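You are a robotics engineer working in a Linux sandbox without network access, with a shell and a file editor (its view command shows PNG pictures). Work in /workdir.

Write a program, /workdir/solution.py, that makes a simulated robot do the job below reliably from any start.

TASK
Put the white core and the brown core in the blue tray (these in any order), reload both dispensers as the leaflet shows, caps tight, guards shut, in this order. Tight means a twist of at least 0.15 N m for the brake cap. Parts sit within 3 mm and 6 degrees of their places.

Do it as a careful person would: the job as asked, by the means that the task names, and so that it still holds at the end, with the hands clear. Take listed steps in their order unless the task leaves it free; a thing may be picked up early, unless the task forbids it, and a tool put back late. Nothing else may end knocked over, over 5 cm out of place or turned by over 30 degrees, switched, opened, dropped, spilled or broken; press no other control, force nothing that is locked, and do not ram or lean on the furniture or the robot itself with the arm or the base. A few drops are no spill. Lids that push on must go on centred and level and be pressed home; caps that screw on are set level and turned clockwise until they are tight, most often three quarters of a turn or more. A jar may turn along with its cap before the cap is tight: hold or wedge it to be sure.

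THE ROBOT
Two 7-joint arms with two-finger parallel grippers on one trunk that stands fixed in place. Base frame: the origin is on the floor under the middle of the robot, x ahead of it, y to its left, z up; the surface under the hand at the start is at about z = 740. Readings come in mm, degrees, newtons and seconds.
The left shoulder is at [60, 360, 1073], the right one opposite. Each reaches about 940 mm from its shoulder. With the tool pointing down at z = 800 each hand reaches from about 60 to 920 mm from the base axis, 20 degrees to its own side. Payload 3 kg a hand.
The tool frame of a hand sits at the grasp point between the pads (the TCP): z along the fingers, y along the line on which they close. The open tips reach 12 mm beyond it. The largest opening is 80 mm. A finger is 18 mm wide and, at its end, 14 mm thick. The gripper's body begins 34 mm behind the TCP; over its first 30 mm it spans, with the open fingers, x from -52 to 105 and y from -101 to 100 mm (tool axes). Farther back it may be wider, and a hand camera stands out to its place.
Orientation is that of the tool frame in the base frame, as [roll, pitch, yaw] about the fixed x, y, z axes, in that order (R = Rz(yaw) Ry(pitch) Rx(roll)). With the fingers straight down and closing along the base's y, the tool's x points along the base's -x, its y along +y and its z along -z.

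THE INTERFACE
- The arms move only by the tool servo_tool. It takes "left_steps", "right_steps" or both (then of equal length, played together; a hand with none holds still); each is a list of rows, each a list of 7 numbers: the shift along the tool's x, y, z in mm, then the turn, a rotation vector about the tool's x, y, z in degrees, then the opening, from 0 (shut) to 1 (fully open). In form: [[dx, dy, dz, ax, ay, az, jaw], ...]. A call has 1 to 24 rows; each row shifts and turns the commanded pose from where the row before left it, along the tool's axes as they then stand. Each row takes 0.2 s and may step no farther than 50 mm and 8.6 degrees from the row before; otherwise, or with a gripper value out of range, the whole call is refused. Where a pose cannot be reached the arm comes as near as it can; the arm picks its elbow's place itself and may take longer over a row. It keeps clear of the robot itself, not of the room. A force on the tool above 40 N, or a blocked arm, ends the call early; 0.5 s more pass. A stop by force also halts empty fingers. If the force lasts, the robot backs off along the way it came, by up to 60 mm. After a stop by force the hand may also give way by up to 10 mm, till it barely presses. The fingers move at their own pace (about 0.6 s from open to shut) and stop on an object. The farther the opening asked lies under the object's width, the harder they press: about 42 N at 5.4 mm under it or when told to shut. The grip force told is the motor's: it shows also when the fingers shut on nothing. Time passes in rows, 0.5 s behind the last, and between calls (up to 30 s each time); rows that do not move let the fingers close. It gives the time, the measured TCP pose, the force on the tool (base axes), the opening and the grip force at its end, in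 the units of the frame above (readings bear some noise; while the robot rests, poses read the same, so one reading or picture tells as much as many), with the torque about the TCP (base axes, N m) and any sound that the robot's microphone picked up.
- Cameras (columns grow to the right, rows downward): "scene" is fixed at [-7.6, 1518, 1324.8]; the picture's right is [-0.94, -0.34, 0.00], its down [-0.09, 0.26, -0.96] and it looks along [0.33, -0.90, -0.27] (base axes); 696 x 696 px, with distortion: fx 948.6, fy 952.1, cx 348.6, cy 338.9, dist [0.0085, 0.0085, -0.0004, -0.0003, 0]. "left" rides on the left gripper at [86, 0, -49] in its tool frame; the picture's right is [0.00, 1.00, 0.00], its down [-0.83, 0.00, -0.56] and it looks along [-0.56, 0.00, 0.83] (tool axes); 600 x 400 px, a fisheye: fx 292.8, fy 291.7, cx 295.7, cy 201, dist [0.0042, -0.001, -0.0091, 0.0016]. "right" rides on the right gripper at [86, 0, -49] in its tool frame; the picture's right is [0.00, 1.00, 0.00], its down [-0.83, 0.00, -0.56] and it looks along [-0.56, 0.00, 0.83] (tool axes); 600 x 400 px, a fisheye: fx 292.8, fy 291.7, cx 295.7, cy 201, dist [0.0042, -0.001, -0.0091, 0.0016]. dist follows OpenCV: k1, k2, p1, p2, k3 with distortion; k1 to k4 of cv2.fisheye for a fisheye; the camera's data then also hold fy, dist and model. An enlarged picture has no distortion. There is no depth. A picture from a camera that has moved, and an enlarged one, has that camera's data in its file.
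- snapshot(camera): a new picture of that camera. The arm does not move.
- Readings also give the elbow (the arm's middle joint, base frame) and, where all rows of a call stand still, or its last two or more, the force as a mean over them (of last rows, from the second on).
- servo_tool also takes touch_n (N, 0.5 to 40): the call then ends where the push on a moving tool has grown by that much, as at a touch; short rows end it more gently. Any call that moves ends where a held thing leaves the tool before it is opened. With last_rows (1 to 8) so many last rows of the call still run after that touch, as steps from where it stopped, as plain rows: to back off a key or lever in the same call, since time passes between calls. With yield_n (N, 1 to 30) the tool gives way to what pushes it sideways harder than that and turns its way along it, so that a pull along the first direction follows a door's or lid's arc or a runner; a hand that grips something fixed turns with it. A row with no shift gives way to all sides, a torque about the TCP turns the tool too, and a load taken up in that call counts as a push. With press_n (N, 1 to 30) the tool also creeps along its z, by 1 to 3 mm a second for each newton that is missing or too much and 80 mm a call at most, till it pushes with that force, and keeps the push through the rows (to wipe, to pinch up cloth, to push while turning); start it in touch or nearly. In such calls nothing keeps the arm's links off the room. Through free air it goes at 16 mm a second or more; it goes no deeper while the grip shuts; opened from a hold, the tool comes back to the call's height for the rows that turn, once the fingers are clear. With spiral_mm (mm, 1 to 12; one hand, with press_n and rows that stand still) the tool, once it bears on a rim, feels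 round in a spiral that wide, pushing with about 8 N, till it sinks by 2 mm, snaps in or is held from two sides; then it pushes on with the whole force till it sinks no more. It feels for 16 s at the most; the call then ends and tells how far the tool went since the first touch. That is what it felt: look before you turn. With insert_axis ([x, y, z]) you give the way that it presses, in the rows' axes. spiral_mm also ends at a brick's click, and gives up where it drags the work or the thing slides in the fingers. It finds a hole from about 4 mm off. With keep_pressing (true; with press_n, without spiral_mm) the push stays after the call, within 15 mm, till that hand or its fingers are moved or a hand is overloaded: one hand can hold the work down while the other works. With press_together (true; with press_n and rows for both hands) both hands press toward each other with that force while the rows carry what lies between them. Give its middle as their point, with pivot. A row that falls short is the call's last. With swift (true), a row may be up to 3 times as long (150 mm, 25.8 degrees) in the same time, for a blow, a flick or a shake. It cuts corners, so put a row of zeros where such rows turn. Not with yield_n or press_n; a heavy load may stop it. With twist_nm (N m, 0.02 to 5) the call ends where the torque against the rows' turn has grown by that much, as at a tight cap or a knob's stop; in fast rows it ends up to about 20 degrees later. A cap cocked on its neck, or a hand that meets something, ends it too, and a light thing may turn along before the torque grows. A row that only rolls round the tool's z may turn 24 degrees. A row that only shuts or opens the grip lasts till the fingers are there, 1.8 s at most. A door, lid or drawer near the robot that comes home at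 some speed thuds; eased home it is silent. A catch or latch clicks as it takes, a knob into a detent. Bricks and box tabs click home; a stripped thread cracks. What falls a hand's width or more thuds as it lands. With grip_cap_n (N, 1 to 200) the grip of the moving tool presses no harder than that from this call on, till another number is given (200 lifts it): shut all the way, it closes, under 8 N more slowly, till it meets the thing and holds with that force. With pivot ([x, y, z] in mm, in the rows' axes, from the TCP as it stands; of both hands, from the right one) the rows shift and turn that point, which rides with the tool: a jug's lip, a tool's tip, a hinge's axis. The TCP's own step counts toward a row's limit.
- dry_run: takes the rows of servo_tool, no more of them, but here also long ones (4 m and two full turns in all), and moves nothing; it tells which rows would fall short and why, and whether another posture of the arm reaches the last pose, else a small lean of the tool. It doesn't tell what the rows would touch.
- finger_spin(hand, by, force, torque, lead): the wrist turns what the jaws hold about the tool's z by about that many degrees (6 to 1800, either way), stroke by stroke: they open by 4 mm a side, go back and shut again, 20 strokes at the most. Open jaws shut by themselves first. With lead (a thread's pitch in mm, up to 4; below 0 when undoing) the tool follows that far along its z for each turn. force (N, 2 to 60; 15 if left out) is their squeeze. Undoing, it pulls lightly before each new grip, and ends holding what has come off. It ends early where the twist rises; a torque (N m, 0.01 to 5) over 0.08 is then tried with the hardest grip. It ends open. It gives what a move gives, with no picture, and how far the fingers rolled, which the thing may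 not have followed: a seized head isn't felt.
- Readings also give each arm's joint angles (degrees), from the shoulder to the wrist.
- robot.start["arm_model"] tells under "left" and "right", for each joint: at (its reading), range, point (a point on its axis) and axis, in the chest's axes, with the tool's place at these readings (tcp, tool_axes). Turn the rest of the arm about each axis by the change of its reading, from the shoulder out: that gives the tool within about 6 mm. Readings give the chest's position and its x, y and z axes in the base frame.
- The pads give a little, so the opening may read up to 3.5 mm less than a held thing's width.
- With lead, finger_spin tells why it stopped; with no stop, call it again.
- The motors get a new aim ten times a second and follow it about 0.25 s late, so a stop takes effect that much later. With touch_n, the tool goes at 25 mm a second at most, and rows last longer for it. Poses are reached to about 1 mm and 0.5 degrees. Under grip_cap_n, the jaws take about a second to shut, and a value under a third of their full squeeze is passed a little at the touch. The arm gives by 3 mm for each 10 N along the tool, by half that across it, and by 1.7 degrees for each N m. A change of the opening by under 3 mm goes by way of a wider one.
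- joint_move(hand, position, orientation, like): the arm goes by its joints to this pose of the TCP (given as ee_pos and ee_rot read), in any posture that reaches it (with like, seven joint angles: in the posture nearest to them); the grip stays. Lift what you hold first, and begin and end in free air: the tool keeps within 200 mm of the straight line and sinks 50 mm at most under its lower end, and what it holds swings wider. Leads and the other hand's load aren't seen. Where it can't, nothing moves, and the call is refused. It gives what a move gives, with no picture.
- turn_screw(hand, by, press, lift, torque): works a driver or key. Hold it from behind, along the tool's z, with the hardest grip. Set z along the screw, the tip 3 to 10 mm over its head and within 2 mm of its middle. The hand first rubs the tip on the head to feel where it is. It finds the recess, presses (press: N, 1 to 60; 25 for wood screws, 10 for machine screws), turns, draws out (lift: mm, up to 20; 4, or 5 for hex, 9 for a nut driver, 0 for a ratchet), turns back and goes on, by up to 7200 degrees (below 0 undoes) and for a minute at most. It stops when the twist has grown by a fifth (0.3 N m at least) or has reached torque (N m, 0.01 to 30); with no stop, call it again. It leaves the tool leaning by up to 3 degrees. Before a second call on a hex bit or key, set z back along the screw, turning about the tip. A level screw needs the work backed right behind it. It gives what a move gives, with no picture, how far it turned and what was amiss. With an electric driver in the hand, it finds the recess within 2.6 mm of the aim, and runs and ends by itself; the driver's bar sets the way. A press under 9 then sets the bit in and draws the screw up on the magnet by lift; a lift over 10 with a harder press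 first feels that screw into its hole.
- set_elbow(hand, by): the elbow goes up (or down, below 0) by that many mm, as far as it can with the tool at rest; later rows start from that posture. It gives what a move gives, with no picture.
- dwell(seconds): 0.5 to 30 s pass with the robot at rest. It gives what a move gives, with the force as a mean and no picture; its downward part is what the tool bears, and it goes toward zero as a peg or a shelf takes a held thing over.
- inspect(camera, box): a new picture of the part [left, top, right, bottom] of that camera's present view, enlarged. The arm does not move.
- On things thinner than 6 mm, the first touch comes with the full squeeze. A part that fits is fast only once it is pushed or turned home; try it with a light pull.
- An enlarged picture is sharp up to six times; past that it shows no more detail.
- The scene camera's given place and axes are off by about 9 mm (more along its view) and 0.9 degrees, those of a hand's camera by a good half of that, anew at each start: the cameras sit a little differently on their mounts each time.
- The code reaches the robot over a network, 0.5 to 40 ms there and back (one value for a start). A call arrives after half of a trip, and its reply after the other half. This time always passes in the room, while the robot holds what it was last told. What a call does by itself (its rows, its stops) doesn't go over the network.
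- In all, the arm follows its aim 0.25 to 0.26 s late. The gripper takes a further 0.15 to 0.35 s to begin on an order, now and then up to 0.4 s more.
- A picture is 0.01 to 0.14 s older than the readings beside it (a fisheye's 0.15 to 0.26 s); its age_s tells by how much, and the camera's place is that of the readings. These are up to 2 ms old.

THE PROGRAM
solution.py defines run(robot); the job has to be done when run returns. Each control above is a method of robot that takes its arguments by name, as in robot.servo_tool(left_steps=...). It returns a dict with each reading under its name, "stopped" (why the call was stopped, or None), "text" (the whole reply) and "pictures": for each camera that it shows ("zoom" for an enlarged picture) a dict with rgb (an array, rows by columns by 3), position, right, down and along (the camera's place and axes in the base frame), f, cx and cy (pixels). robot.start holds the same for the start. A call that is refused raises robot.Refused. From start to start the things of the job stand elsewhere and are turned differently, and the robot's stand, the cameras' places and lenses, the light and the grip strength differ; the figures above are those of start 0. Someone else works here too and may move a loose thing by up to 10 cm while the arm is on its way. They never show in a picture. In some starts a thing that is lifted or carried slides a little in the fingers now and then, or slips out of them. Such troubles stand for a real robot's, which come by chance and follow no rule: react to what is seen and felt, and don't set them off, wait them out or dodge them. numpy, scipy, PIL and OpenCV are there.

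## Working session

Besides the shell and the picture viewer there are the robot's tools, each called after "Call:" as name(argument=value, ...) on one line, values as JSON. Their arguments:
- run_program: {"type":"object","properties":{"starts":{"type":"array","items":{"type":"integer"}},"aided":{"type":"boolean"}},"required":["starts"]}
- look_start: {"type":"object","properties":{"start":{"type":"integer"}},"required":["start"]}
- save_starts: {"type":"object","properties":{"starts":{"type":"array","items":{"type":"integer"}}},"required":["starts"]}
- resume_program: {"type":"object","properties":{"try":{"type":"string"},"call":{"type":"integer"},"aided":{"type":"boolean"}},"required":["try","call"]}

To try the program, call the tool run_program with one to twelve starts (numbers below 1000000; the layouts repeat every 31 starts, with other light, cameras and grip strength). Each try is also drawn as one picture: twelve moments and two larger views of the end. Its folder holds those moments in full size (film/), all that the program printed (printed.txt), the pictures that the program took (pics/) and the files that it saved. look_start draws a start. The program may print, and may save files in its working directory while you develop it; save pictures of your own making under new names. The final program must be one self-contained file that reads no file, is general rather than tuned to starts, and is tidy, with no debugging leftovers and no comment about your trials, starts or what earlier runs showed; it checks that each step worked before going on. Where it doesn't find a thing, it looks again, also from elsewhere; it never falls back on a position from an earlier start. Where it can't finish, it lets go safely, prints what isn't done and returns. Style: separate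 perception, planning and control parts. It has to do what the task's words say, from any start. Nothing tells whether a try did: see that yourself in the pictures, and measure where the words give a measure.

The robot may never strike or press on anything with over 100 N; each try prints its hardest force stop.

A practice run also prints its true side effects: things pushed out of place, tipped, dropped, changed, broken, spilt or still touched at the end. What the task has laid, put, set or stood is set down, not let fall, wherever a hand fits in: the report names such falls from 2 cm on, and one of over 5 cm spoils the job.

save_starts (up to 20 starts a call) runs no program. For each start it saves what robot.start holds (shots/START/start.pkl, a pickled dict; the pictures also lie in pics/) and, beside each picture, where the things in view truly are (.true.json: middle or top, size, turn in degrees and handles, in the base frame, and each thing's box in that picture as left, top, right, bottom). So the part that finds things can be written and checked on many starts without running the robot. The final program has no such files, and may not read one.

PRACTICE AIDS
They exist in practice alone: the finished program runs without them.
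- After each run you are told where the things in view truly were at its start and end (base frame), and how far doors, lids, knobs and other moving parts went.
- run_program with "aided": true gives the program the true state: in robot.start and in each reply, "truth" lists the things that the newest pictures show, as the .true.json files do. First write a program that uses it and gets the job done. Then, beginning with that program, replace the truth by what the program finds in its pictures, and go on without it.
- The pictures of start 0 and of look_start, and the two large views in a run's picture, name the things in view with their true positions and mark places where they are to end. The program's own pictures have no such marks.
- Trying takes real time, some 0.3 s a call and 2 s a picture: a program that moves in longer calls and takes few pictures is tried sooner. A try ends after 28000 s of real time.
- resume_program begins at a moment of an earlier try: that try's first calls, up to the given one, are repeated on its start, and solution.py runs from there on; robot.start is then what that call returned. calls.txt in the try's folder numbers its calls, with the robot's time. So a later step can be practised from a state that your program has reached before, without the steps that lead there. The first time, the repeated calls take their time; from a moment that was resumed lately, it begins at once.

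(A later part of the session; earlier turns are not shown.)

Call:
run_program(starts=[114,124,125,126,127,128,129,130,141,145,146,176], aided=false)

```text
start 114: the program ran to its end; ended at 989 s after 470 calls; force stops 0; side effects: none; picture: runs/046_start114/film.png
truly, at the start (base frame, mm): white core middle [616.0, 224.0, 770.0], turned 117.0 degrees; scrap tray top [891.0, -408.0, 744.0], turned -70.0 degrees; brown core middle [663.0, -420.0, 770.0], turned -122.0 degrees; orange hand dispenser middle [661.0, 229.0, 770.0], turned -83.0 degrees; pressure roller middle [801.0, 78.0, 770.0], turned -51.0 degrees; yellow refill roll middle [654.0, -100.0, 757.0], turned 90.0 degrees; teal hand dispenser middle [687.0, -382.0, 770.0], turned -32.0 degrees; pressure roller middle [565.0, -142.0, 758.0], turned -103.0 degrees; red refill roll middle [606.0, 60.0, 757.0], turned 96.0 degrees; brake cap middle [790.0, 385.0, 751.0], turned 20.0 degrees; brake cap middle [902.0, 259.0, 751.0], turned 79.0 degrees; orange hand dispenser guard middle [721.0, 154.0, 770.0], turned to 70.0 degrees (shut 14.0, open 70.0); teal hand dispenser guard middle [784.0, -382.0, 770.0], turned to 70.0 degrees (shut 14.0, open 70.0)
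truly, at the end (base frame, mm): white core middle [874.0, -363.0, 762.0], turned 98.0 degrees; scrap tray top [891.0, -408.0, 744.0], turned -70.0 degrees; brown core middle [904.0, -455.0, 762.0], turned -131.0 degrees; orange hand dispenser middle [837.0, 106.0, 782.0], turned -89.0 degrees; pressure roller middle [880.0, -81.0, 781.0], turned 40.0 degrees; yellow refill roll middle [792.0, 105.0, 781.0], turned -113.0 degrees; teal hand dispenser middle [838.0, -85.0, 782.0], turned -90.0 degrees; pressure roller middle [879.0, 111.0, 781.0], turned -122.0 degrees; red refill roll middle [793.0, -85.0, 781.0], turned -79.0 degrees; brake cap middle [792.0, 105.0, 810.0], turned 144.0 degrees; brake cap middle [793.0, -85.0, 810.0], turned 41.0 degrees
truly, parts that move: orange hand dispenser guard turns from 14 (shut) to 70 (open) degrees: 70 at the start, 5.3 to 70.4 on the way, 5.4 at the end; teal hand dispenser guard turns from 14 (shut) to 70 (open) degrees: 70 at the start, 5.6 to 74.6 on the way, 5.6 at the end; light switch rocker turns from -7 (shut) to 7 (open) degrees: 7 at the start, 7 to 7 on the way, 7 at the end
Working on: the white core into the tray
Working on: the brown core into the tray
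Working on: the teal dispenser into its nest
Working on: the orange dispenser into its nest
Working on: a roller onto the teal dispenser
Working on: a roller onto the orange dispenser
Working on: the red roll onto the teal dispenser
Working on: the yellow roll onto the orange dispenser
Working on: a cap onto the teal dispenser
Working on: the cap of the teal dispenser tight
Working on: a cap onto the orange dispenser
Working on: the cap of the orange dispenser tight
Working on: the guard of the teal dispenser shut
Working on: the guard of the orange dispenser shut
All done.

start 124: the program ran to its end; ended at 895 s after 444 calls; force stops 0; side effects: none; picture: runs/046_start124/film.png
truly, at the start (base frame, mm): white core middle [520.0, 263.0, 770.0], turned -128.0 degrees; scrap tray top [644.0, -443.0, 744.0], turned -86.0 degrees; brown core middle [441.0, -454.0, 770.0], turned -81.0 degrees; orange hand dispenser middle [496.0, 302.0, 770.0], turned 32.0 degrees; pressure roller middle [562.0, 32.0, 748.0], turned 88.0 degrees; yellow refill roll middle [504.0, -150.0, 757.0], turned 90.0 degrees; teal hand dispenser middle [433.0, -410.0, 770.0], turned 9.0 degrees; pressure roller middle [459.0, -239.0, 772.0], turned -68.0 degrees; red refill roll middle [485.0, 11.0, 757.0], turned -81.0 degrees; brake cap middle [823.0, 240.0, 751.0], turned 174.0 degrees; brake cap middle [684.0, 218.0, 751.0], turned 122.0 degrees; teal hand dispenser guard middle [506.0, -346.0, 770.0], turned to 70.0 degrees (shut 14.0, open 70.0); blue tray middle [644.0, -443.0, 755.0], turned -86.0 degrees; leaflet middle [890.0, -83.0, 873.0], turned -90.0 degrees; orange hand dispenser guard middle [539.0, 388.0, 770.0], turned to 70.0 degrees (shut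 14.0, open 70.0)
truly, at the end (base frame, mm): white core middle [648.0, -491.0, 762.0], turned 86.0 degrees; scrap tray top [644.0, -443.0, 744.0], turned -86.0 degrees; brown core middle [641.0, -395.0, 762.0], turned -135.0 degrees; orange hand dispenser middle [687.0, 55.0, 782.0], turned -91.0 degrees; pressure roller middle [729.0, 59.0, 781.0], turned -83.0 degrees; yellow refill roll middle [642.0, 55.0, 781.0], turned 111.0 degrees; teal hand dispenser middle [688.0, -136.0, 782.0], turned -91.0 degrees; pressure roller middle [730.0, -132.0, 781.0], turned -56.0 degrees; red refill roll middle [642.0, -135.0, 781.0], turned -63.0 degrees; brake cap middle [642.0, 56.0, 810.0], turned 164.0 degrees; brake cap middle [643.0, -135.0, 810.0], turned 16.0 degrees; blue tray middle [644.0, -443.0, 755.0], turned -86.0 degrees
truly, parts that move: teal hand dispenser guard turns from 14 (shut) to 70 (open) degrees: 70 at the start, 8.5 to 70.1 on the way, 8.5 at the end; orange hand dispenser guard turns from 14 (shut) to 70 (open) degrees: 70 at the start, 5.8 to 74.9 on the way, 5.8 at the end; door lever turns from 0 (shut) to 40 (open) degrees: -0 at the start, -0 to -0 on the way, -0 at the end
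Working on: the white core into the tray
Working on: the brown core into the tray
Working on: the teal dispenser into its nest
Working on: the orange dispenser into its nest
Working on: a roller onto the teal dispenser
Working on: a roller onto the orange dispenser
Working on: the red roll onto the teal dispenser
Working on: the yellow roll onto the orange dispenser
Working on: a cap onto the teal dispenser
Working on: the cap of the teal dispenser tight
Working on: a cap onto the orange dispenser
Working on: the cap of the orange dispenser tight
Working on: the guard of the teal dispenser shut
Working on: the guard of the orange dispenser shut
All done.

start 125: the program ran to its end; ended at 837 s after 425 calls; force stops 0; side effects: none; picture: runs/046_start125/film.png
truly, at the start (base frame, mm): white core middle [549.0, 379.0, 770.0], turned 132.0 degrees; scrap tray top [846.0, -281.0, 744.0], turned -89.0 degrees; brown core middle [645.0, -232.0, 770.0], turned 52.0 degrees; orange hand dispenser middle [590.0, 396.0, 771.0], turned -67.0 degrees; pressure roller middle [688.0, -36.0, 770.0], turned 143.0 degrees; yellow refill roll middle [534.0, 16.0, 757.0], turned 97.0 degrees; teal hand dispenser middle [617.0, -268.0, 770.0], turned 142.0 degrees; pressure roller middle [473.0, -241.0, 758.0], turned -148.0 degrees; red refill roll middle [537.0, 197.0, 757.0], turned -173.0 degrees; brake cap middle [771.0, 490.0, 751.0], turned -81.0 degrees; brake cap middle [890.0, 376.0, 751.0], turned -92.0 degrees; teal hand dispenser guard middle [521.0, -257.0, 770.0], turned to 70.0 degrees (shut 14.0, open 70.0); orange hand dispenser guard middle [669.0, 340.0, 771.0], turned to 70.0 degrees (shut 14.0, open 70.0); blue tray middle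 [846.0, -281.0, 755.0], turned -89.0 degrees
truly, at the end (base frame, mm): white core middle [846.0, -234.0, 762.0], turned 90.0 degrees; scrap tray top [846.0, -281.0, 744.0], turned -89.0 degrees; brown core middle [846.0, -331.0, 762.0], turned 32.0 degrees; orange hand dispenser middle [738.0, 205.0, 782.0], turned -91.0 degrees; pressure roller middle [781.0, 18.0, 781.0], turned 70.0 degrees; yellow refill roll middle [693.0, 205.0, 781.0], turned -91.0 degrees; teal hand dispenser middle [738.0, 15.0, 782.0], turned -91.0 degrees; pressure roller middle [780.0, 208.0, 781.0], turned 149.0 degrees; red refill roll middle [693.0, 15.0, 781.0], turned 7.0 degrees; brake cap middle [693.0, 205.0, 810.0], turned -92.0 degrees; brake cap middle [693.0, 15.0, 810.0], turned -105.0 degrees; steel roller middle [560.0, -750.0, 763.0], turned 0.0 degrees; end stop middle [685.0, -610.0, 773.0], turned -90.0 degrees; steel roller middle [610.0, -750.0, 763.0], turned 0.0 degrees
truly, parts that move: teal hand dispenser guard turns from 14 (shut) to 70 (open) degrees: 70 at the start, 7 to 70 on the way, 7 at the end; orange hand dispenser guard turns from 14 (shut) to 70 (open) degrees: 70 at the start, 5.2 to 70 on the way, 5.2 at the end
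Working on: the white core into the tray
Working on: the brown core into the tray
Working on: the teal dispenser into its nest
Working on: the orange dispenser into its nest
Working on: a roller onto the teal dispenser
Working on: a roller onto the orange dispenser
Working on: the red roll onto the teal dispenser
Working on: the yellow roll onto the orange dispenser
Working on: a cap onto the teal dispenser
Working on: the cap of the teal dispenser tight
Working on: a cap onto the orange dispenser
Working on: the cap of the orange dispenser tight
Working on: the guard of the teal dispenser shut
Working on: the guard of the orange dispenser shut
All done.

start 126: the program ran to its end; ended at 890 s after 440 calls; force stops 0; side effects: none; picture: runs/046_start126/film.png
truly, at the start (base frame, mm): white core middle [573.0, 408.0, 770.0], turned 104.0 degrees; scrap tray top [787.0, -392.0, 744.0], turned -118.0 degrees; brown core middle [613.0, -416.0, 770.0], turned -83.0 degrees; orange hand dispenser middle [617.0, 404.0, 770.0], turned -96.0 degrees; pressure roller middle [670.0, -213.0, 758.0], turned 159.0 degrees; yellow refill roll middle [595.0, -48.0, 757.0], turned 88.0 degrees; teal hand dispenser middle [607.0, -371.0, 770.0], turned 7.0 degrees; pressure roller middle [804.0, -171.0, 770.0], turned 178.0 degrees; red refill roll middle [597.0, 170.0, 757.0], turned 116.0 degrees; brake cap middle [835.0, 390.0, 751.0], turned 160.0 degrees; brake cap middle [807.0, 258.0, 751.0], turned -49.0 degrees; orange hand dispenser guard middle [660.0, 317.0, 770.0], turned to 70.0 degrees (shut 14.0, open 70.0); teal hand dispenser guard middle [682.0, -310.0, 770.0], turned to 70.0 degrees (shut 14.0, open 70.0)
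truly, at the end (base frame, mm): white core middle [765.0, -435.0, 762.0], turned -175.0 degrees; scrap tray top [787.0, -392.0, 744.0], turned -118.0 degrees; brown core middle [810.0, -351.0, 762.0], turned -65.0 degrees; orange hand dispenser middle [788.0, 104.0, 782.0], turned -91.0 degrees; pressure roller middle [830.0, 108.0, 781.0], turned 140.0 degrees; yellow refill roll middle [743.0, 105.0, 781.0], turned -87.0 degrees; teal hand dispenser middle [788.0, -85.0, 782.0], turned -90.0 degrees; pressure roller middle [829.0, -81.0, 781.0], turned -97.0 degrees; red refill roll middle [742.0, -86.0, 781.0], turned 117.0 degrees; brake cap middle [743.0, 105.0, 810.0], turned 151.0 degrees; brake cap middle [743.0, -85.0, 810.0], turned -107.0 degrees
truly, parts that move: orange hand dispenser guard turns from 14 (shut) to 70 (open) degrees: 70 at the start, 5.5 to 71.3 on the way, 5.5 at the end; teal hand dispenser guard turns from 14 (shut) to 70 (open) degrees: 70 at the start, 5.5 to 70.3 on the way, 5.5 at the end; light switch rocker turns from -7 (shut) to 7 (open) degrees: 7 at the start, 7 to 7 on the way, 7 at the end
Working on: the white core into the tray
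Working on: the brown core into the tray
Working on: the teal dispenser into its nest
Working on: the orange dispenser into its nest
Working on: a roller onto the teal dispenser
Working on: a roller onto the orange dispenser
Working on: the red roll onto the teal dispenser
Working on: the yellow roll onto the orange dispenser
Working on: a cap onto the teal dispenser
Working on: the cap of the teal dispenser tight
Working on: a cap onto the orange dispenser
Working on: the cap of the orange dispenser tight
Working on: the guard of the teal dispenser shut
Working on: the guard of the orange dispenser shut
All done.

start 127: the program ran to its end; ended at 1022 s after 514 calls; force stops 0; side effects: none; picture: runs/046_start127/film.png
truly, at the start (base frame, mm): white core middle [597.0, 315.0, 770.0], turned 120.0 degrees; scrap tray top [862.0, -379.0, 744.0], turned -89.0 degrees; brown core middle [676.0, -357.0, 770.0], turned 88.0 degrees; orange hand dispenser middle [642.0, 323.0, 770.0], turned -80.0 degrees; pressure roller middle [576.0, -385.0, 758.0], turned 90.0 degrees; yellow refill roll middle [578.0, -43.0, 757.0], turned 39.0 degrees; teal hand dispenser middle [674.0, -402.0, 770.0], turned 178.0 degrees; pressure roller middle [798.0, -175.0, 770.0], turned -151.0 degrees; red refill roll middle [550.0, 154.0, 757.0], turned -148.0 degrees; brake cap middle [856.0, 406.0, 751.0], turned -140.0 degrees; brake cap middle [848.0, 269.0, 751.0], turned -22.0 degrees; orange hand dispenser guard middle [707.0, 252.0, 770.0], turned to 70.0 degrees (shut 14.0, open 70.0); teal hand dispenser guard middle [590.0, -450.0, 770.0], turned to 70.0 degrees (shut 14.0, open 70.0); blue tray middle [862.0, -379.0, 755.0], turned -89.0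 degrees; leaflet middle [992.0, -37.0, 873.0], turned -89.0 degrees
truly, at the end (base frame, mm): white core middle [859.0, -330.0, 762.0], turned 80.0 degrees; scrap tray top [862.0, -379.0, 744.0], turned -89.0 degrees; brown core middle [857.0, -428.0, 762.0], turned 32.0 degrees; orange hand dispenser middle [788.0, 105.0, 782.0], turned -90.0 degrees; pressure roller middle [830.0, 108.0, 781.0], turned -163.0 degrees; yellow refill roll middle [743.0, 105.0, 781.0], turned 40.0 degrees; teal hand dispenser middle [788.0, -84.0, 782.0], turned -91.0 degrees; pressure roller middle [830.0, -80.0, 781.0], turned -66.0 degrees; red refill roll middle [742.0, -84.0, 781.0], turned 38.0 degrees; brake cap middle [952.0, 426.0, 751.0], turned -141.0 degrees; brake cap middle [743.0, -84.0, 810.0], turned -63.0 degrees
truly, parts that move: orange hand dispenser guard turns from 14 (shut) to 70 (open) degrees: 70 at the start, 70 to 70.2 on the way, 70.2 at the end; teal hand dispenser guard turns from 14 (shut) to 70 (open) degrees: 70 at the start, 68.7 to 70 on the way, 69.4 at the end; light switch rocker turns from -7 (shut) to 7 (open) degrees: 7 at the start, 7 to 7 on the way, 7 at the end; door lever turns from 0 (shut) to 40 (open) degrees: -0 at the start, -0 to -0 on the way, -0 at the end
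Working on: the white core into the tray
Working on: the brown core into the tray
Working on: the teal dispenser into its nest
Working on: the orange dispenser into its nest
Working on: a roller onto the teal dispenser
Working on: a roller onto the orange dispenser
Working on: the red roll onto the teal dispenser
Working on: the yellow roll onto the orange dispenser
Working on: a cap onto the teal dispenser
Working on: the cap of the teal dispenser tight
Working on: a cap onto the orange dispenser
Trouble: things are not where they were
Trouble: no hand can get at it
Trouble: no hand can get at it
Trouble: no hand can get at it
Trouble: no hand can get at it
Trouble: no hand can get at it
Trouble: no hand can get at it
Trouble: no hand can get at it
Trouble: no hand can get at it
Trouble: no hand can get at it
Trouble: no hand can get at it
Trouble: no hand can get at it
Trouble: no hand can get at it
Stopped: too many tries came to nothing. Not done: a cap onto the orange dispenser; the cap of the orange dispenser tight; the guard of the teal dispenser shut; the guard of the orange dispenser shut

start 128: the program ran to its end; ended at 909 s after 455 calls; force stops 0; side effects: none; picture: runs/046_start128/film.png
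truly, at the start (base frame, mm): white core middle [381.0, 442.0, 770.0], turned 48.0 degrees; scrap tray top [690.0, -372.0, 744.0], turned -96.0 degrees; brown core middle [452.0, -407.0, 770.0], turned -66.0 degrees; orange hand dispenser middle [402.0, 403.0, 770.0], turned -152.0 degrees; pressure roller middle [472.0, -220.0, 758.0], turned 59.0 degrees; yellow refill roll middle [392.0, -77.0, 757.0], turned 106.0 degrees; teal hand dispenser middle [433.0, -366.0, 770.0], turned 24.0 degrees; pressure roller middle [385.0, 28.0, 758.0], turned 173.0 degrees; red refill roll middle [375.0, 187.0, 757.0], turned -140.0 degrees; brake cap middle [775.0, 294.0, 751.0], turned -148.0 degrees; brake cap middle [619.0, 263.0, 751.0], turned -176.0 degrees; orange hand dispenser guard middle [354.0, 319.0, 770.0], turned to 70.0 degrees (shut 14.0, open 70.0); teal hand dispenser guard middle [487.0, -286.0, 770.0], turned to 70.0 degrees (shut 14.0, open 70.0); leaflet middle [795.0, -23.0, 873.0], turned -90.0 degrees; blue tray middle [690.0, -372.0, 755.0], turned -96.0 degrees
truly, at the end (base frame, mm): white core middle [686.0, -420.0, 762.0], turned 135.0 degrees; scrap tray top [690.0, -372.0, 744.0], turned -96.0 degrees; brown core middle [692.0, -324.0, 762.0], turned 147.0 degrees; orange hand dispenser middle [588.0, 105.0, 782.0], turned -91.0 degrees; pressure roller middle [631.0, -81.0, 781.0], turned -174.0 degrees; yellow refill roll middle [543.0, 106.0, 781.0], turned 81.0 degrees; teal hand dispenser middle [589.0, -85.0, 782.0], turned -91.0 degrees; pressure roller middle [630.0, 109.0, 781.0], turned -103.0 degrees; red refill roll middle [544.0, -84.0, 781.0], turned 76.0 degrees; brake cap middle [543.0, 106.0, 810.0], turned -157.0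 degrees; brake cap middle [544.0, -84.0, 810.0], turned -175.0 degrees; end stop middle [535.0, -710.0, 773.0], turned -90.0 degrees; blue tray middle [690.0, -372.0, 755.0], turned -96.0 degrees
truly, parts that move: orange hand dispenser guard turns from 14 (shut) to 70 (open) degrees: 70 at the start, 7 to 71 on the way, 7 at the end; teal hand dispenser guard turns from 14 (shut) to 70 (open) degrees: 70 at the start, 7.2 to 70.2 on the way, 7.2 at the end; light switch rocker turns from -7 (shut) to 7 (open) degrees: 7 at the start, 7 to 7 on the way, 7 at the end
Working on: the white core into the tray
Working on: the brown core into the tray
Working on: the teal dispenser into its nest
Working on: the orange dispenser into its nest
Working on: a roller onto the teal dispenser
Working on: a roller onto the orange dispenser
Working on: the red roll onto the teal dispenser
Working on: the yellow roll onto the orange dispenser
Working on: a cap onto the teal dispenser
Working on: the cap of the teal dispenser tight
Working on: a cap onto the orange dispenser
Working on: the cap of the orange dispenser tight
Working on: the guard of the teal dispenser shut
Working on: the guard of the orange dispenser shut
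All done.

start 129: the program ran to its end; ended at 928 s after 458 calls; force stops 0; side effects: none; picture: runs/046_start129/film.png
truly, at the start (base frame, mm): white core middle [518.0, 330.0, 770.0], turned 128.0 degrees; scrap tray top [780.0, -455.0, 744.0], turned -79.0 degrees; brown core middle [396.0, -466.0, 770.0], turned 163.0 degrees; orange hand dispenser middle [561.0, 344.0, 770.0], turned -72.0 degrees; pressure roller middle [592.0, -184.0, 770.0], turned -49.0 degrees; yellow refill roll middle [454.0, -156.0, 757.0], turned 87.0 degrees; teal hand dispenser middle [439.0, -479.0, 770.0], turned -107.0 degrees; pressure roller middle [614.0, -75.0, 770.0], turned -121.0 degrees; red refill roll middle [449.0, 130.0, 757.0], turned -20.0 degrees; brake cap middle [815.0, 272.0, 751.0], turned -28.0 degrees; brake cap middle [668.0, 209.0, 751.0], turned 96.0 degrees; orange hand dispenser guard middle [634.0, 281.0, 770.0], turned to 70.0 degrees (shut 14.0, open 70.0); leaflet middle [844.0, -80.0, 873.0], turned -90.0 degrees; teal hand dispenser guard middle [464.0, -573.0, 770.0], turned to 70.0 degrees (shut 14.0, open 70.0)
truly, at the end (base frame, mm): white core middle [768.0, -408.0, 762.0], turned 85.0 degrees; scrap tray top [780.0, -455.0, 744.0], turned -79.0 degrees; brown core middle [789.0, -502.0, 762.0], turned -25.0 degrees; orange hand dispenser middle [637.0, 55.0, 782.0], turned -91.0 degrees; pressure roller middle [679.0, 58.0, 781.0], turned 70.0 degrees; yellow refill roll middle [592.0, 57.0, 781.0], turned 92.0 degrees; teal hand dispenser middle [638.0, -135.0, 782.0], turned -91.0 degrees; pressure roller middle [680.0, -131.0, 781.0], turned -33.0 degrees; red refill roll middle [593.0, -134.0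, 781.0], turned -14.0 degrees; brake cap middle [592.0, 56.0, 810.0], turned -39.0 degrees; brake cap middle [593.0, -135.0, 810.0], turned -69.0 degrees; end stop middle [585.0, -760.0, 773.0], turned -90.0 degrees
truly, parts that move: orange hand dispenser guard turns from 14 (shut) to 70 (open) degrees: 70 at the start, 5 to 70 on the way, 5 at the end; teal hand dispenser guard turns from 14 (shut) to 70 (open) degrees: 70 at the start, 5.2 to 70.2 on the way, 5.2 at the end
Working on: the white core into the tray
Working on: the brown core into the tray
Working on: the teal dispenser into its nest
Working on: the orange dispenser into its nest
Working on: a roller onto the teal dispenser
Working on: a roller onto the orange dispenser
Working on: the red roll onto the teal dispenser
Working on: the yellow roll onto the orange dispenser
Working on: a cap onto the teal dispenser
Working on: the cap of the teal dispenser tight
Working on: a cap onto the orange dispenser
Working on: the cap of the orange dispenser tight
Working on: the guard of the teal dispenser shut
Working on: the guard of the orange dispenser shut
All done.

start 130: the program ran to its end; ended at 980 s after 508 calls; force stops 0; side effects: none; picture: runs/046_start130/film.png
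truly, at the start (base frame, mm): white core middle [536.0, 433.0, 770.0], turned 95.0 degrees; scrap tray top [811.0, -334.0, 744.0], turned -105.0 degrees; brown core middle [556.0, -314.0, 770.0], turned 119.0 degrees; orange hand dispenser middle [579.0, 422.0, 770.0], turned -105.0 degrees; pressure roller middle [638.0, -50.0, 770.0], turned 149.0 degrees; yellow refill roll middle [520.0, -57.0, 757.0], turned 85.0 degrees; teal hand dispenser middle [578.0, -353.0, 770.0], turned -151.0 degrees; pressure roller middle [705.0, 85.0, 770.0], turned 168.0 degrees; red refill roll middle [504.0, 105.0, 757.0], turned 130.0 degrees; brake cap middle [818.0, 427.0, 751.0], turned 106.0 degrees; brake cap middle [491.0, 288.0, 751.0], turned -178.0 degrees; orange hand dispenser guard middle [608.0, 329.0, 770.0], turned to 70.0 degrees (shut 14.0, open 70.0)
truly, at the end (base frame, mm): white core middle [823.0, -289.0, 762.0], turned -15.0 degrees; scrap tray top [811.0, -334.0, 744.0], turned -105.0 degrees; brown core middle [798.0, -379.0, 762.0], turned -160.0 degrees; orange hand dispenser middle [688.0, 155.0, 782.0], turned -91.0 degrees; pressure roller middle [729.0, -32.0, 781.0], turned -109.0 degrees; yellow refill roll middle [643.0, 156.0, 781.0], turned -128.0 degrees; teal hand dispenser middle [688.0, -36.0, 782.0], turned -90.0 degrees; pressure roller middle [729.0, 159.0, 781.0], turned -129.0 degrees; red refill roll middle [643.0, -35.0, 781.0], turned -45.0 degrees; brake cap middle [643.0, 155.0, 810.0], turned 94.0 degrees; brake cap middle [643.0, -35.0, 810.0], turned 172.0 degrees; end stop middle [635.0, -660.0, 773.0], turned -90.0 degrees; steel roller middle [510.0, -800.0, 763.0], turned 0.0 degrees
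truly, parts that move: orange hand dispenser guard turns from 14 (shut) to 70 (open) degrees: 70 at the start, 7 to 71.3 on the way, 7 at the end; teal hand dispenser guard turns from 14 (shut) to 70 (open) degrees: 70 at the start, 6 to 70.5 on the way, 6 at the end; door lever turns from 0 (shut) to 40 (open) degrees: -0 at the start, -0 to -0 on the way, -0 at the end
Working on: the white core into the tray
Working on: the brown core into the tray
Working on: the teal dispenser into its nest
Working on: the orange dispenser into its nest
Trouble: it slipped out of the fingers
Working on: a roller onto the teal dispenser
Working on: a roller onto the orange dispenser
Working on: the red roll onto the teal dispenser
Working on: the yellow roll onto the orange dispenser
Working on: a cap onto the teal dispenser
Working on: the cap of the teal dispenser tight
Working on: a cap onto the orange dispenser
Working on: the cap of the orange dispenser tight
Working on: the guard of the teal dispenser shut
Working on: the guard of the orange dispenser shut
All done.

start 141: the program ran to its end; ended at 614 s after 271 calls; force stops 0; side effects: none; picture: runs/046_start141/film.png
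truly, at the start (base frame, mm): white core middle [603.0, 339.0, 770.0], turned -139.0 degrees; scrap tray top [894.0, -356.0, 744.0], turned -58.0 degrees; brown core middle [702.0, -367.0, 770.0], turned -37.0 degrees; orange hand dispenser middle [587.0, 381.0, 770.0], turned 21.0 degrees; pressure roller middle [799.0, 154.0, 770.0], turned -63.0 degrees; yellow refill roll middle [595.0, -55.0, 757.0], turned 92.0 degrees; teal hand dispenser middle [666.0, -340.0, 770.0], turned 53.0 degrees; pressure roller middle [780.0, 15.0, 770.0], turned 89.0 degrees; red refill roll middle [584.0, 103.0, 757.0], turned -21.0 degrees; brake cap middle [745.0, 425.0, 751.0], turned 42.0 degrees; brake cap middle [890.0, 297.0, 751.0], turned 176.0 degrees; teal hand dispenser guard middle [675.0, -243.0, 770.0], turned to 70.0 degrees (shut 14.0, open 70.0); orange hand dispenser guard middle [645.0, 458.0, 770.0], turned to 70.0 degrees (shut 14.0, open 70.0)
truly, at the end (base frame, mm): white core middle [603.0, 339.0, 770.0], turned -139.0 degrees; scrap tray top [894.0, -356.0, 744.0], turned -58.0 degrees; brown core middle [702.0, -367.0, 770.0], turned -37.0 degrees; orange hand dispenser middle [587.0, 381.0, 770.0], turned 21.0 degrees; pressure roller middle [799.0, 154.0, 770.0], turned -63.0 degrees; yellow refill roll middle [567.0, 226.0, 757.0], turned 90.0 degrees; teal hand dispenser middle [666.0, -340.0, 770.0], turned 53.0 degrees; pressure roller middle [780.0, 15.0, 770.0], turned 89.0 degrees; red refill roll middle [584.0, 103.0, 757.0], turned -21.0 degrees; brake cap middle [745.0, 425.0, 751.0], turned 42.0 degrees; brake cap middle [890.0, 297.0, 751.0], turned 176.0 degrees; orange hand dispenser guard middle [645.0, 458.0, 770.0], turned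 to 70.0 degrees (shut 14.0, open 70.0)
truly, parts that move: teal hand dispenser guard turns from 14 (shut) to 70 (open) degrees: 70 at the start, 70 to 70 on the way, 70 at the end; orange hand dispenser guard turns from 14 (shut) to 70 (open) degrees: 70 at the start, 70 to 70 on the way, 70 at the end
Working on: the white core into the tray
Trouble: things are not where they were
Trouble: things are not where they were
Trouble: things are not where they were
Trouble: things are not where they were
Trouble: things are not where they were
Trouble: things are not where they were
Trouble: things are not where they were
Trouble: things are not where they were
Stopped: too many tries came to nothing. Not done: the white core into the tray; the brown core into the tray; the teal dispenser into its nest; the orange dispenser into its nest; a roller onto the teal dispenser; a roller onto the orange dispenser; the red roll onto the teal dispenser; the yellow roll onto the orange dispenser; a cap onto the teal dispenser; the cap of the teal dispenser tight; a cap onto the orange dispenser; the cap of the orange dispenser tight; the guard of the teal dispenser shut; the guard of the orange dispenser shut

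start 145: the program ran to its end; ended at 936 s after 445 calls; force stops 0; side effects: none; picture: runs/046_start145/film.png
truly, at the start (base frame, mm): white core middle [616.0, 223.0, 770.0], turned 117.0 degrees; scrap tray top [890.0, -408.0, 744.0], turned -70.0 degrees; brown core middle [663.0, -420.0, 770.0], turned -122.0 degrees; orange hand dispenser middle [661.0, 229.0, 770.0], turned -83.0 degrees; pressure roller middle [801.0, 77.0, 770.0], turned -51.0 degrees; yellow refill roll middle [654.0, -100.0, 757.0], turned 90.0 degrees; teal hand dispenser middle [687.0, -382.0, 770.0], turned -32.0 degrees; pressure roller middle [565.0, -142.0, 758.0], turned -103.0 degrees; red refill roll middle [606.0, 59.0, 757.0], turned 96.0 degrees; brake cap middle [790.0, 385.0, 751.0], turned 20.0 degrees; brake cap middle [902.0, 258.0, 751.0], turned 79.0 degrees; orange hand dispenser guard middle [722.0, 153.0, 770.0], turned to 70.0 degrees (shut 14.0, open 70.0); teal hand dispenser guard middle [783.0, -383.0, 770.0], turned to 70.0 degrees (shut 14.0, open 70.0)
truly, at the end (base frame, mm): white core middle [870.0, -364.0, 762.0], turned 100.0 degrees; scrap tray top [890.0, -408.0, 744.0], turned -70.0 degrees; brown core middle [904.0, -455.0, 762.0], turned -124.0 degrees; orange hand dispenser middle [837.0, 105.0, 782.0], turned -90.0 degrees; pressure roller middle [880.0, -81.0, 781.0], turned -12.0 degrees; yellow refill roll middle [792.0, 105.0, 781.0], turned 93.0 degrees; teal hand dispenser middle [838.0, -86.0, 782.0], turned -90.0 degrees; pressure roller middle [879.0, 109.0, 781.0], turned -7.0 degrees; red refill roll middle [793.0, -87.0, 781.0], turned -78.0 degrees; brake cap middle [792.0, 105.0, 810.0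], turned 154.0 degrees; brake cap middle [793.0, -86.0, 810.0], turned 46.0 degrees
truly, parts that move: orange hand dispenser guard turns from 14 (shut) to 70 (open) degrees: 70 at the start, 6.2 to 70.8 on the way, 6.2 at the end; teal hand dispenser guard turns from 14 (shut) to 70 (open) degrees: 70 at the start, 5.8 to 74.6 on the way, 5.8 at the end; light switch rocker turns from -7 (shut) to 7 (open) degrees: 7 at the start, 7 to 7 on the way, 7 at the end
Working on: the white core into the tray
Working on: the brown core into the tray
Working on: the teal dispenser into its nest
Working on: the orange dispenser into its nest
Working on: a roller onto the teal dispenser
Working on: a roller onto the orange dispenser
Working on: the red roll onto the teal dispenser
Working on: the yellow roll onto the orange dispenser
Working on: a cap onto the teal dispenser
Working on: the cap of the teal dispenser tight
Working on: a cap onto the orange dispenser
Working on: the cap of the orange dispenser tight
Working on: the guard of the teal dispenser shut
Working on: the guard of the orange dispenser shut
All done.

start 146: the program ran to its end; ended at 910 s after 451 calls; force stops 0; side effects: none; picture: runs/046_start146/film.png
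truly, at the start (base frame, mm): white core middle [546.0, 339.0, 770.0], turned -112.0 degrees; scrap tray top [826.0, -400.0, 744.0], turned -117.0 degrees; brown core middle [501.0, -310.0, 770.0], turned -178.0 degrees; orange hand dispenser middle [512.0, 370.0, 770.0], turned 48.0 degrees; pressure roller middle [570.0, -383.0, 758.0], turned 159.0 degrees; yellow refill roll middle [487.0, -125.0, 757.0], turned 116.0 degrees; teal hand dispenser middle [546.0, -309.0, 770.0], turned -88.0 degrees; pressure roller middle [609.0, -70.0, 770.0], turned -69.0 degrees; red refill roll middle [506.0, 140.0, 757.0], turned -133.0 degrees; brake cap middle [787.0, 365.0, 751.0], turned 115.0 degrees; brake cap middle [669.0, 289.0, 751.0], turned 3.0 degrees; orange hand dispenser guard middle [530.0, 465.0, 770.0], turned to 70.0 degrees (shut 14.0, open 70.0); teal hand dispenser guard middle [600.0, -389.0, 770.0], turned to 70.0 degrees (shut 14.0, open 70.0); leaflet middle [895.0, -20.0, 873.0], turned -90.0 degrees
truly, at the end (base frame, mm): white core middle [847.0, -358.0, 762.0], turned 141.0 degrees; scrap tray top [826.0, -400.0, 744.0], turned -117.0 degrees; brown core middle [803.0, -443.0, 762.0], turned -164.0 degrees; orange hand dispenser middle [687.0, 105.0, 782.0], turned -91.0 degrees; pressure roller middle [730.0, 108.0, 781.0], turned -113.0 degrees; yellow refill roll middle [642.0, 105.0, 781.0], turned -63.0 degrees; teal hand dispenser middle [688.0, -85.0, 782.0], turned -91.0 degrees; pressure roller middle [730.0, -81.0, 781.0], turned 49.0 degrees; red refill roll middle [643.0, -84.0, 781.0], turned 34.0 degrees; brake cap middle [642.0, 105.0, 810.0], turned 105.0 degrees; brake cap middle [643.0, -84.0, 810.0], turned -7.0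 degrees; end stop middle [635.0, -710.0, 773.0], turned -90.0 degrees
truly, parts that move: orange hand dispenser guard turns from 14 (shut) to 70 (open) degrees: 70 at the start, 5.7 to 75.1 on the way, 5.7 at the end; teal hand dispenser guard turns from 14 (shut) to 70 (open) degrees: 70 at the start, 6.3 to 70.2 on the way, 6.3 at the end
Working on: the white core into the tray
Working on: the brown core into the tray
Working on: the teal dispenser into its nest
Working on: the orange dispenser into its nest
Working on: a roller onto the teal dispenser
Working on: a roller onto the orange dispenser
Working on: the red roll onto the teal dispenser
Working on: the yellow roll onto the orange dispenser
Working on: a cap onto the teal dispenser
Working on: the cap of the teal dispenser tight
Working on: a cap onto the orange dispenser
Working on: the cap of the orange dispenser tight
Working on: the guard of the teal dispenser shut
Working on: the guard of the orange dispenser shut
All done.

start 176: the program ran to its end; ended at 975 s after 474 calls; force stops 0; side effects: none; picture: runs/046_start176/film.png
truly, at the start (base frame, mm): white core middle [616.0, 224.0, 770.0], turned 117.0 degrees; scrap tray top [891.0, -408.0, 744.0], turned -70.0 degrees; brown core middle [663.0, -420.0, 770.0], turned -122.0 degrees; orange hand dispenser middle [661.0, 229.0, 770.0], turned -83.0 degrees; pressure roller middle [801.0, 78.0, 770.0], turned -51.0 degrees; yellow refill roll middle [654.0, -100.0, 757.0], turned 90.0 degrees; teal hand dispenser middle [687.0, -382.0, 770.0], turned -32.0 degrees; pressure roller middle [565.0, -142.0, 758.0], turned -103.0 degrees; red refill roll middle [606.0, 60.0, 757.0], turned 96.0 degrees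; brake cap middle [790.0, 385.0, 751.0], turned 20.0 degrees; brake cap middle [902.0, 259.0, 751.0], turned 79.0 degrees; orange hand dispenser guard middle [721.0, 154.0, 770.0], turned to 70.0 degrees (shut 14.0, open 70.0); teal hand dispenser guard middle [784.0, -382.0, 770.0], turned to 70.0 degrees (shut 14.0, open 70.0)
truly, at the end (base frame, mm): white core middle [872.0, -362.0, 762.0], turned 97.0 degrees; scrap tray top [891.0, -408.0, 744.0], turned -70.0 degrees; brown core middle [905.0, -455.0, 762.0], turned -131.0 degrees; orange hand dispenser middle [838.0, 105.0, 782.0], turned -91.0 degrees; pressure roller middle [880.0, -81.0, 781.0], turned 45.0 degrees; yellow refill roll middle [792.0, 107.0, 781.0], turned 84.0 degrees; teal hand dispenser middle [839.0, -85.0, 782.0], turned -91.0 degrees; pressure roller middle [880.0, 109.0, 781.0], turned -7.0 degrees; red refill roll middle [793.0, -84.0, 781.0], turned -87.0 degrees; brake cap middle [793.0, 106.0, 810.0], turned -10.0 degrees; brake cap middle [794.0, -84.0, 810.0], turned 64.0 degrees
truly, parts that move: orange hand dispenser guard turns from 14 (shut) to 70 (open) degrees: 70 at the start, 4.8 to 70.5 on the way, 4.8 at the end; teal hand dispenser guard turns from 14 (shut) to 70 (open) degrees: 70 at the start, 5.2 to 74.4 on the way, 5.2 at the end; light switch rocker turns from -7 (shut) to 7 (open) degrees: 7 at the start, 7 to 7 on the way, 7 at the end
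Working on: the white core into the tray
Working on: the brown core into the tray
Working on: the teal dispenser into its nest
Working on: the orange dispenser into its nest
Working on: a roller onto the teal dispenser
Working on: a roller onto the orange dispenser
Working on: the red roll onto the teal dispenser
Working on: the yellow roll onto the orange dispenser
Working on: a cap onto the teal dispenser
Working on: the cap of the teal dispenser tight
Working on: a cap onto the orange dispenser
Working on: the cap of the orange dispenser tight
Working on: the guard of the teal dispenser shut
Working on: the guard of the orange dispenser shut
All done.
```

```bash
cd /workdir; ls; cat runs/046_start141/printed.txt; cat runs/046_start141/calls.txt | head -80; ls runs/046_start141/pics | head -60
```

```text
__pycache__
build.sh
cache
cache_guard.pkl
cache_guard_res.npy
dbg.py
dev.py
drops.py
drops2.py
e50.py
e51.py
e52.py
e53.py
e54.py
e55.py
e56.py
e57.py
e58.py
e59.py
e60.py
e61.py
ed.py
ev.sh
ex.py
ex2.py
ex3.py
ex4.py
ex_base.py
lg.sh
mont.py
o1
o1.txt
o2
o2.txt
old
pics
prep.py
runs
shots
sim.py
solution.py
solution_044.py
src
src_0400
src_0830
start0
t1.py
t10.py
t11.py
t12.py
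t13.py
t14.py
t2.py
t20.py
t21.py
t22.py
t23.py
t24.py
t25.py
t26.py
t27.py
t28.py
t29.py
t3.py
t30.py
t31.py
t32.py
t33.py
t34.py
t35.py
t36.py
t37.py
t38.py
t39.py
t4.py
t40.py
t41.py
t42.py
t43.py
t44.py
t45.py
t46.py
t47.py
t48.py
t49.py
t5.py
t50.py
t51.py
t52.py
t53.py
t54.py
t55.py
t56.py
t57.py
t58.py
t59.py
t6.py
t60.py
t61.py
t62.py
t63.py
t64.py
t65.py
t66.py
t67.py
t68.py
t7.py
t70.py
t71.py
t72.py
t73.py
t74.py
t75.py
t76.py
t77.py
t78.py
t8.py
t9.py
tr.sh
v
Working on: the white core into the tray
Trouble: things are not where they were
Trouble: things are not where they were
Trouble: things are not where they were
Trouble: things are not where they were
Trouble: things are not where they were
Trouble: things are not where they were
Trouble: things are not where they were
Trouble: things are not where they were
Stopped: too many tries came to nothing. Not done: the white core into the tray; the brown core into the tray; the teal dispenser into its nest; the orange dispenser into its nest; a roller onto the teal dispenser; a roller onto the orange dispenser; the red roll onto the teal dispenser; the yellow roll onto the orange dispenser; a cap onto the teal dispenser; the cap of the teal dispenser tight; a cap onto the orange dispenser; the cap of the orange dispenser tight; the guard of the teal dispenser shut; the guard of the orange dispenser shut
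1 1.2 s servo_tool
2 2.2 s dwell
3 2.2 s snapshot
4 3.5 s servo_tool
5 4.5 s dwell
6 4.5 s snapshot
7 9.8 s servo_tool
8 13.3 s servo_tool
9 14.3 s dwell
10 14.3 s snapshot
11 18.1 s servo_tool
12 19.1 s dwell
13 19.1 s snapshot
14 23.9 s servo_tool
15 24.9 s dwell
16 24.9 s snapshot
17 28.5 s servo_tool
18 29.6 s dwell
19 29.6 s snapshot
20 33.2 s servo_tool
21 34.2 s dwell
22 34.2 s snapshot
23 37.9 s servo_tool
24 39.0 s dwell
25 39.0 s snapshot
26 41.7 s servo_tool
27 42.7 s dwell
28 42.8 s snapshot
29 46.0 s servo_tool
30 50.5 s servo_tool
31 51.6 s dwell
32 51.6 s snapshot
33 54.5 s servo_tool
34 56.6 s servo_tool
35 57.7 s dwell
36 57.7 s snapshot
37 63.0 s servo_tool
38 64.1 s dwell
39 64.1 s snapshot
40 69.9 s servo_tool
41 71.0 s dwell
42 71.0 s snapshot
43 76.3 s servo_tool
44 77.3 s dwell
45 77.3 s snapshot
46 80.3 s servo_tool
47 81.3 s dwell
48 81.4 s snapshot
49 84.2 s servo_tool
50 85.3 s dwell
51 85.3 s snapshot
52 118.0 s servo_tool
53 118.9 s joint_move
54 122.8 s servo_tool
55 123.8 s dwell
56 123.9 s snapshot
57 126.5 s servo_tool
58 127.5 s dwell
59 127.5 s snapshot
60 130.6 s servo_tool
61 131.6 s dwell
62 131.7 s snapshot
63 135.7 s servo_tool
64 139.9 s servo_tool
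65 140.9 s dwell
66 140.9 s snapshot
67 143.4 s servo_tool
68 144.4 s dwell
69 144.5 s snapshot
70 147.2 s servo_tool
71 148.2 s dwell
72 148.3 s snapshot
73 169.6 s servo_tool
74 170.6 s dwell
75 170.7 s snapshot
76 175.0 s servo_tool
77 176.0 s dwell
78 176.1 s snapshot
79 180.3 s servo_tool
80 181.3 s dwell
000_left.json
000_left.png
000_right.json
000_right.png
000_scene.json
000_scene.png
003_left.json
003_left.png
006_right.json
006_right.png
011_left.json
011_left.png
015_left.json
015_left.png
019_left.json
019_left.png
023_left.json
023_left.png
026_left.json
026_left.png
030_left.json
030_left.png
033_left.json
033_left.png
039_right.json
039_right.png
044_right.json
044_right.png
048_right.json
048_right.png
052_right.json
052_right.png
056_right.json
056_right.png
060_right.json
060_right.png
063_right.json
063_right.png
069_left.json
069_left.png
073_left.json
073_left.png
076_left.json
076_left.png
081_right.json
081_right.png
085_right.json
085_right.png
088_right.json
088_right.png
092_right.json
092_right.png
095_right.json
095_right.png
099_right.json
099_right.png
102_right.json
102_right.png
106_right.json
106_right.png
```

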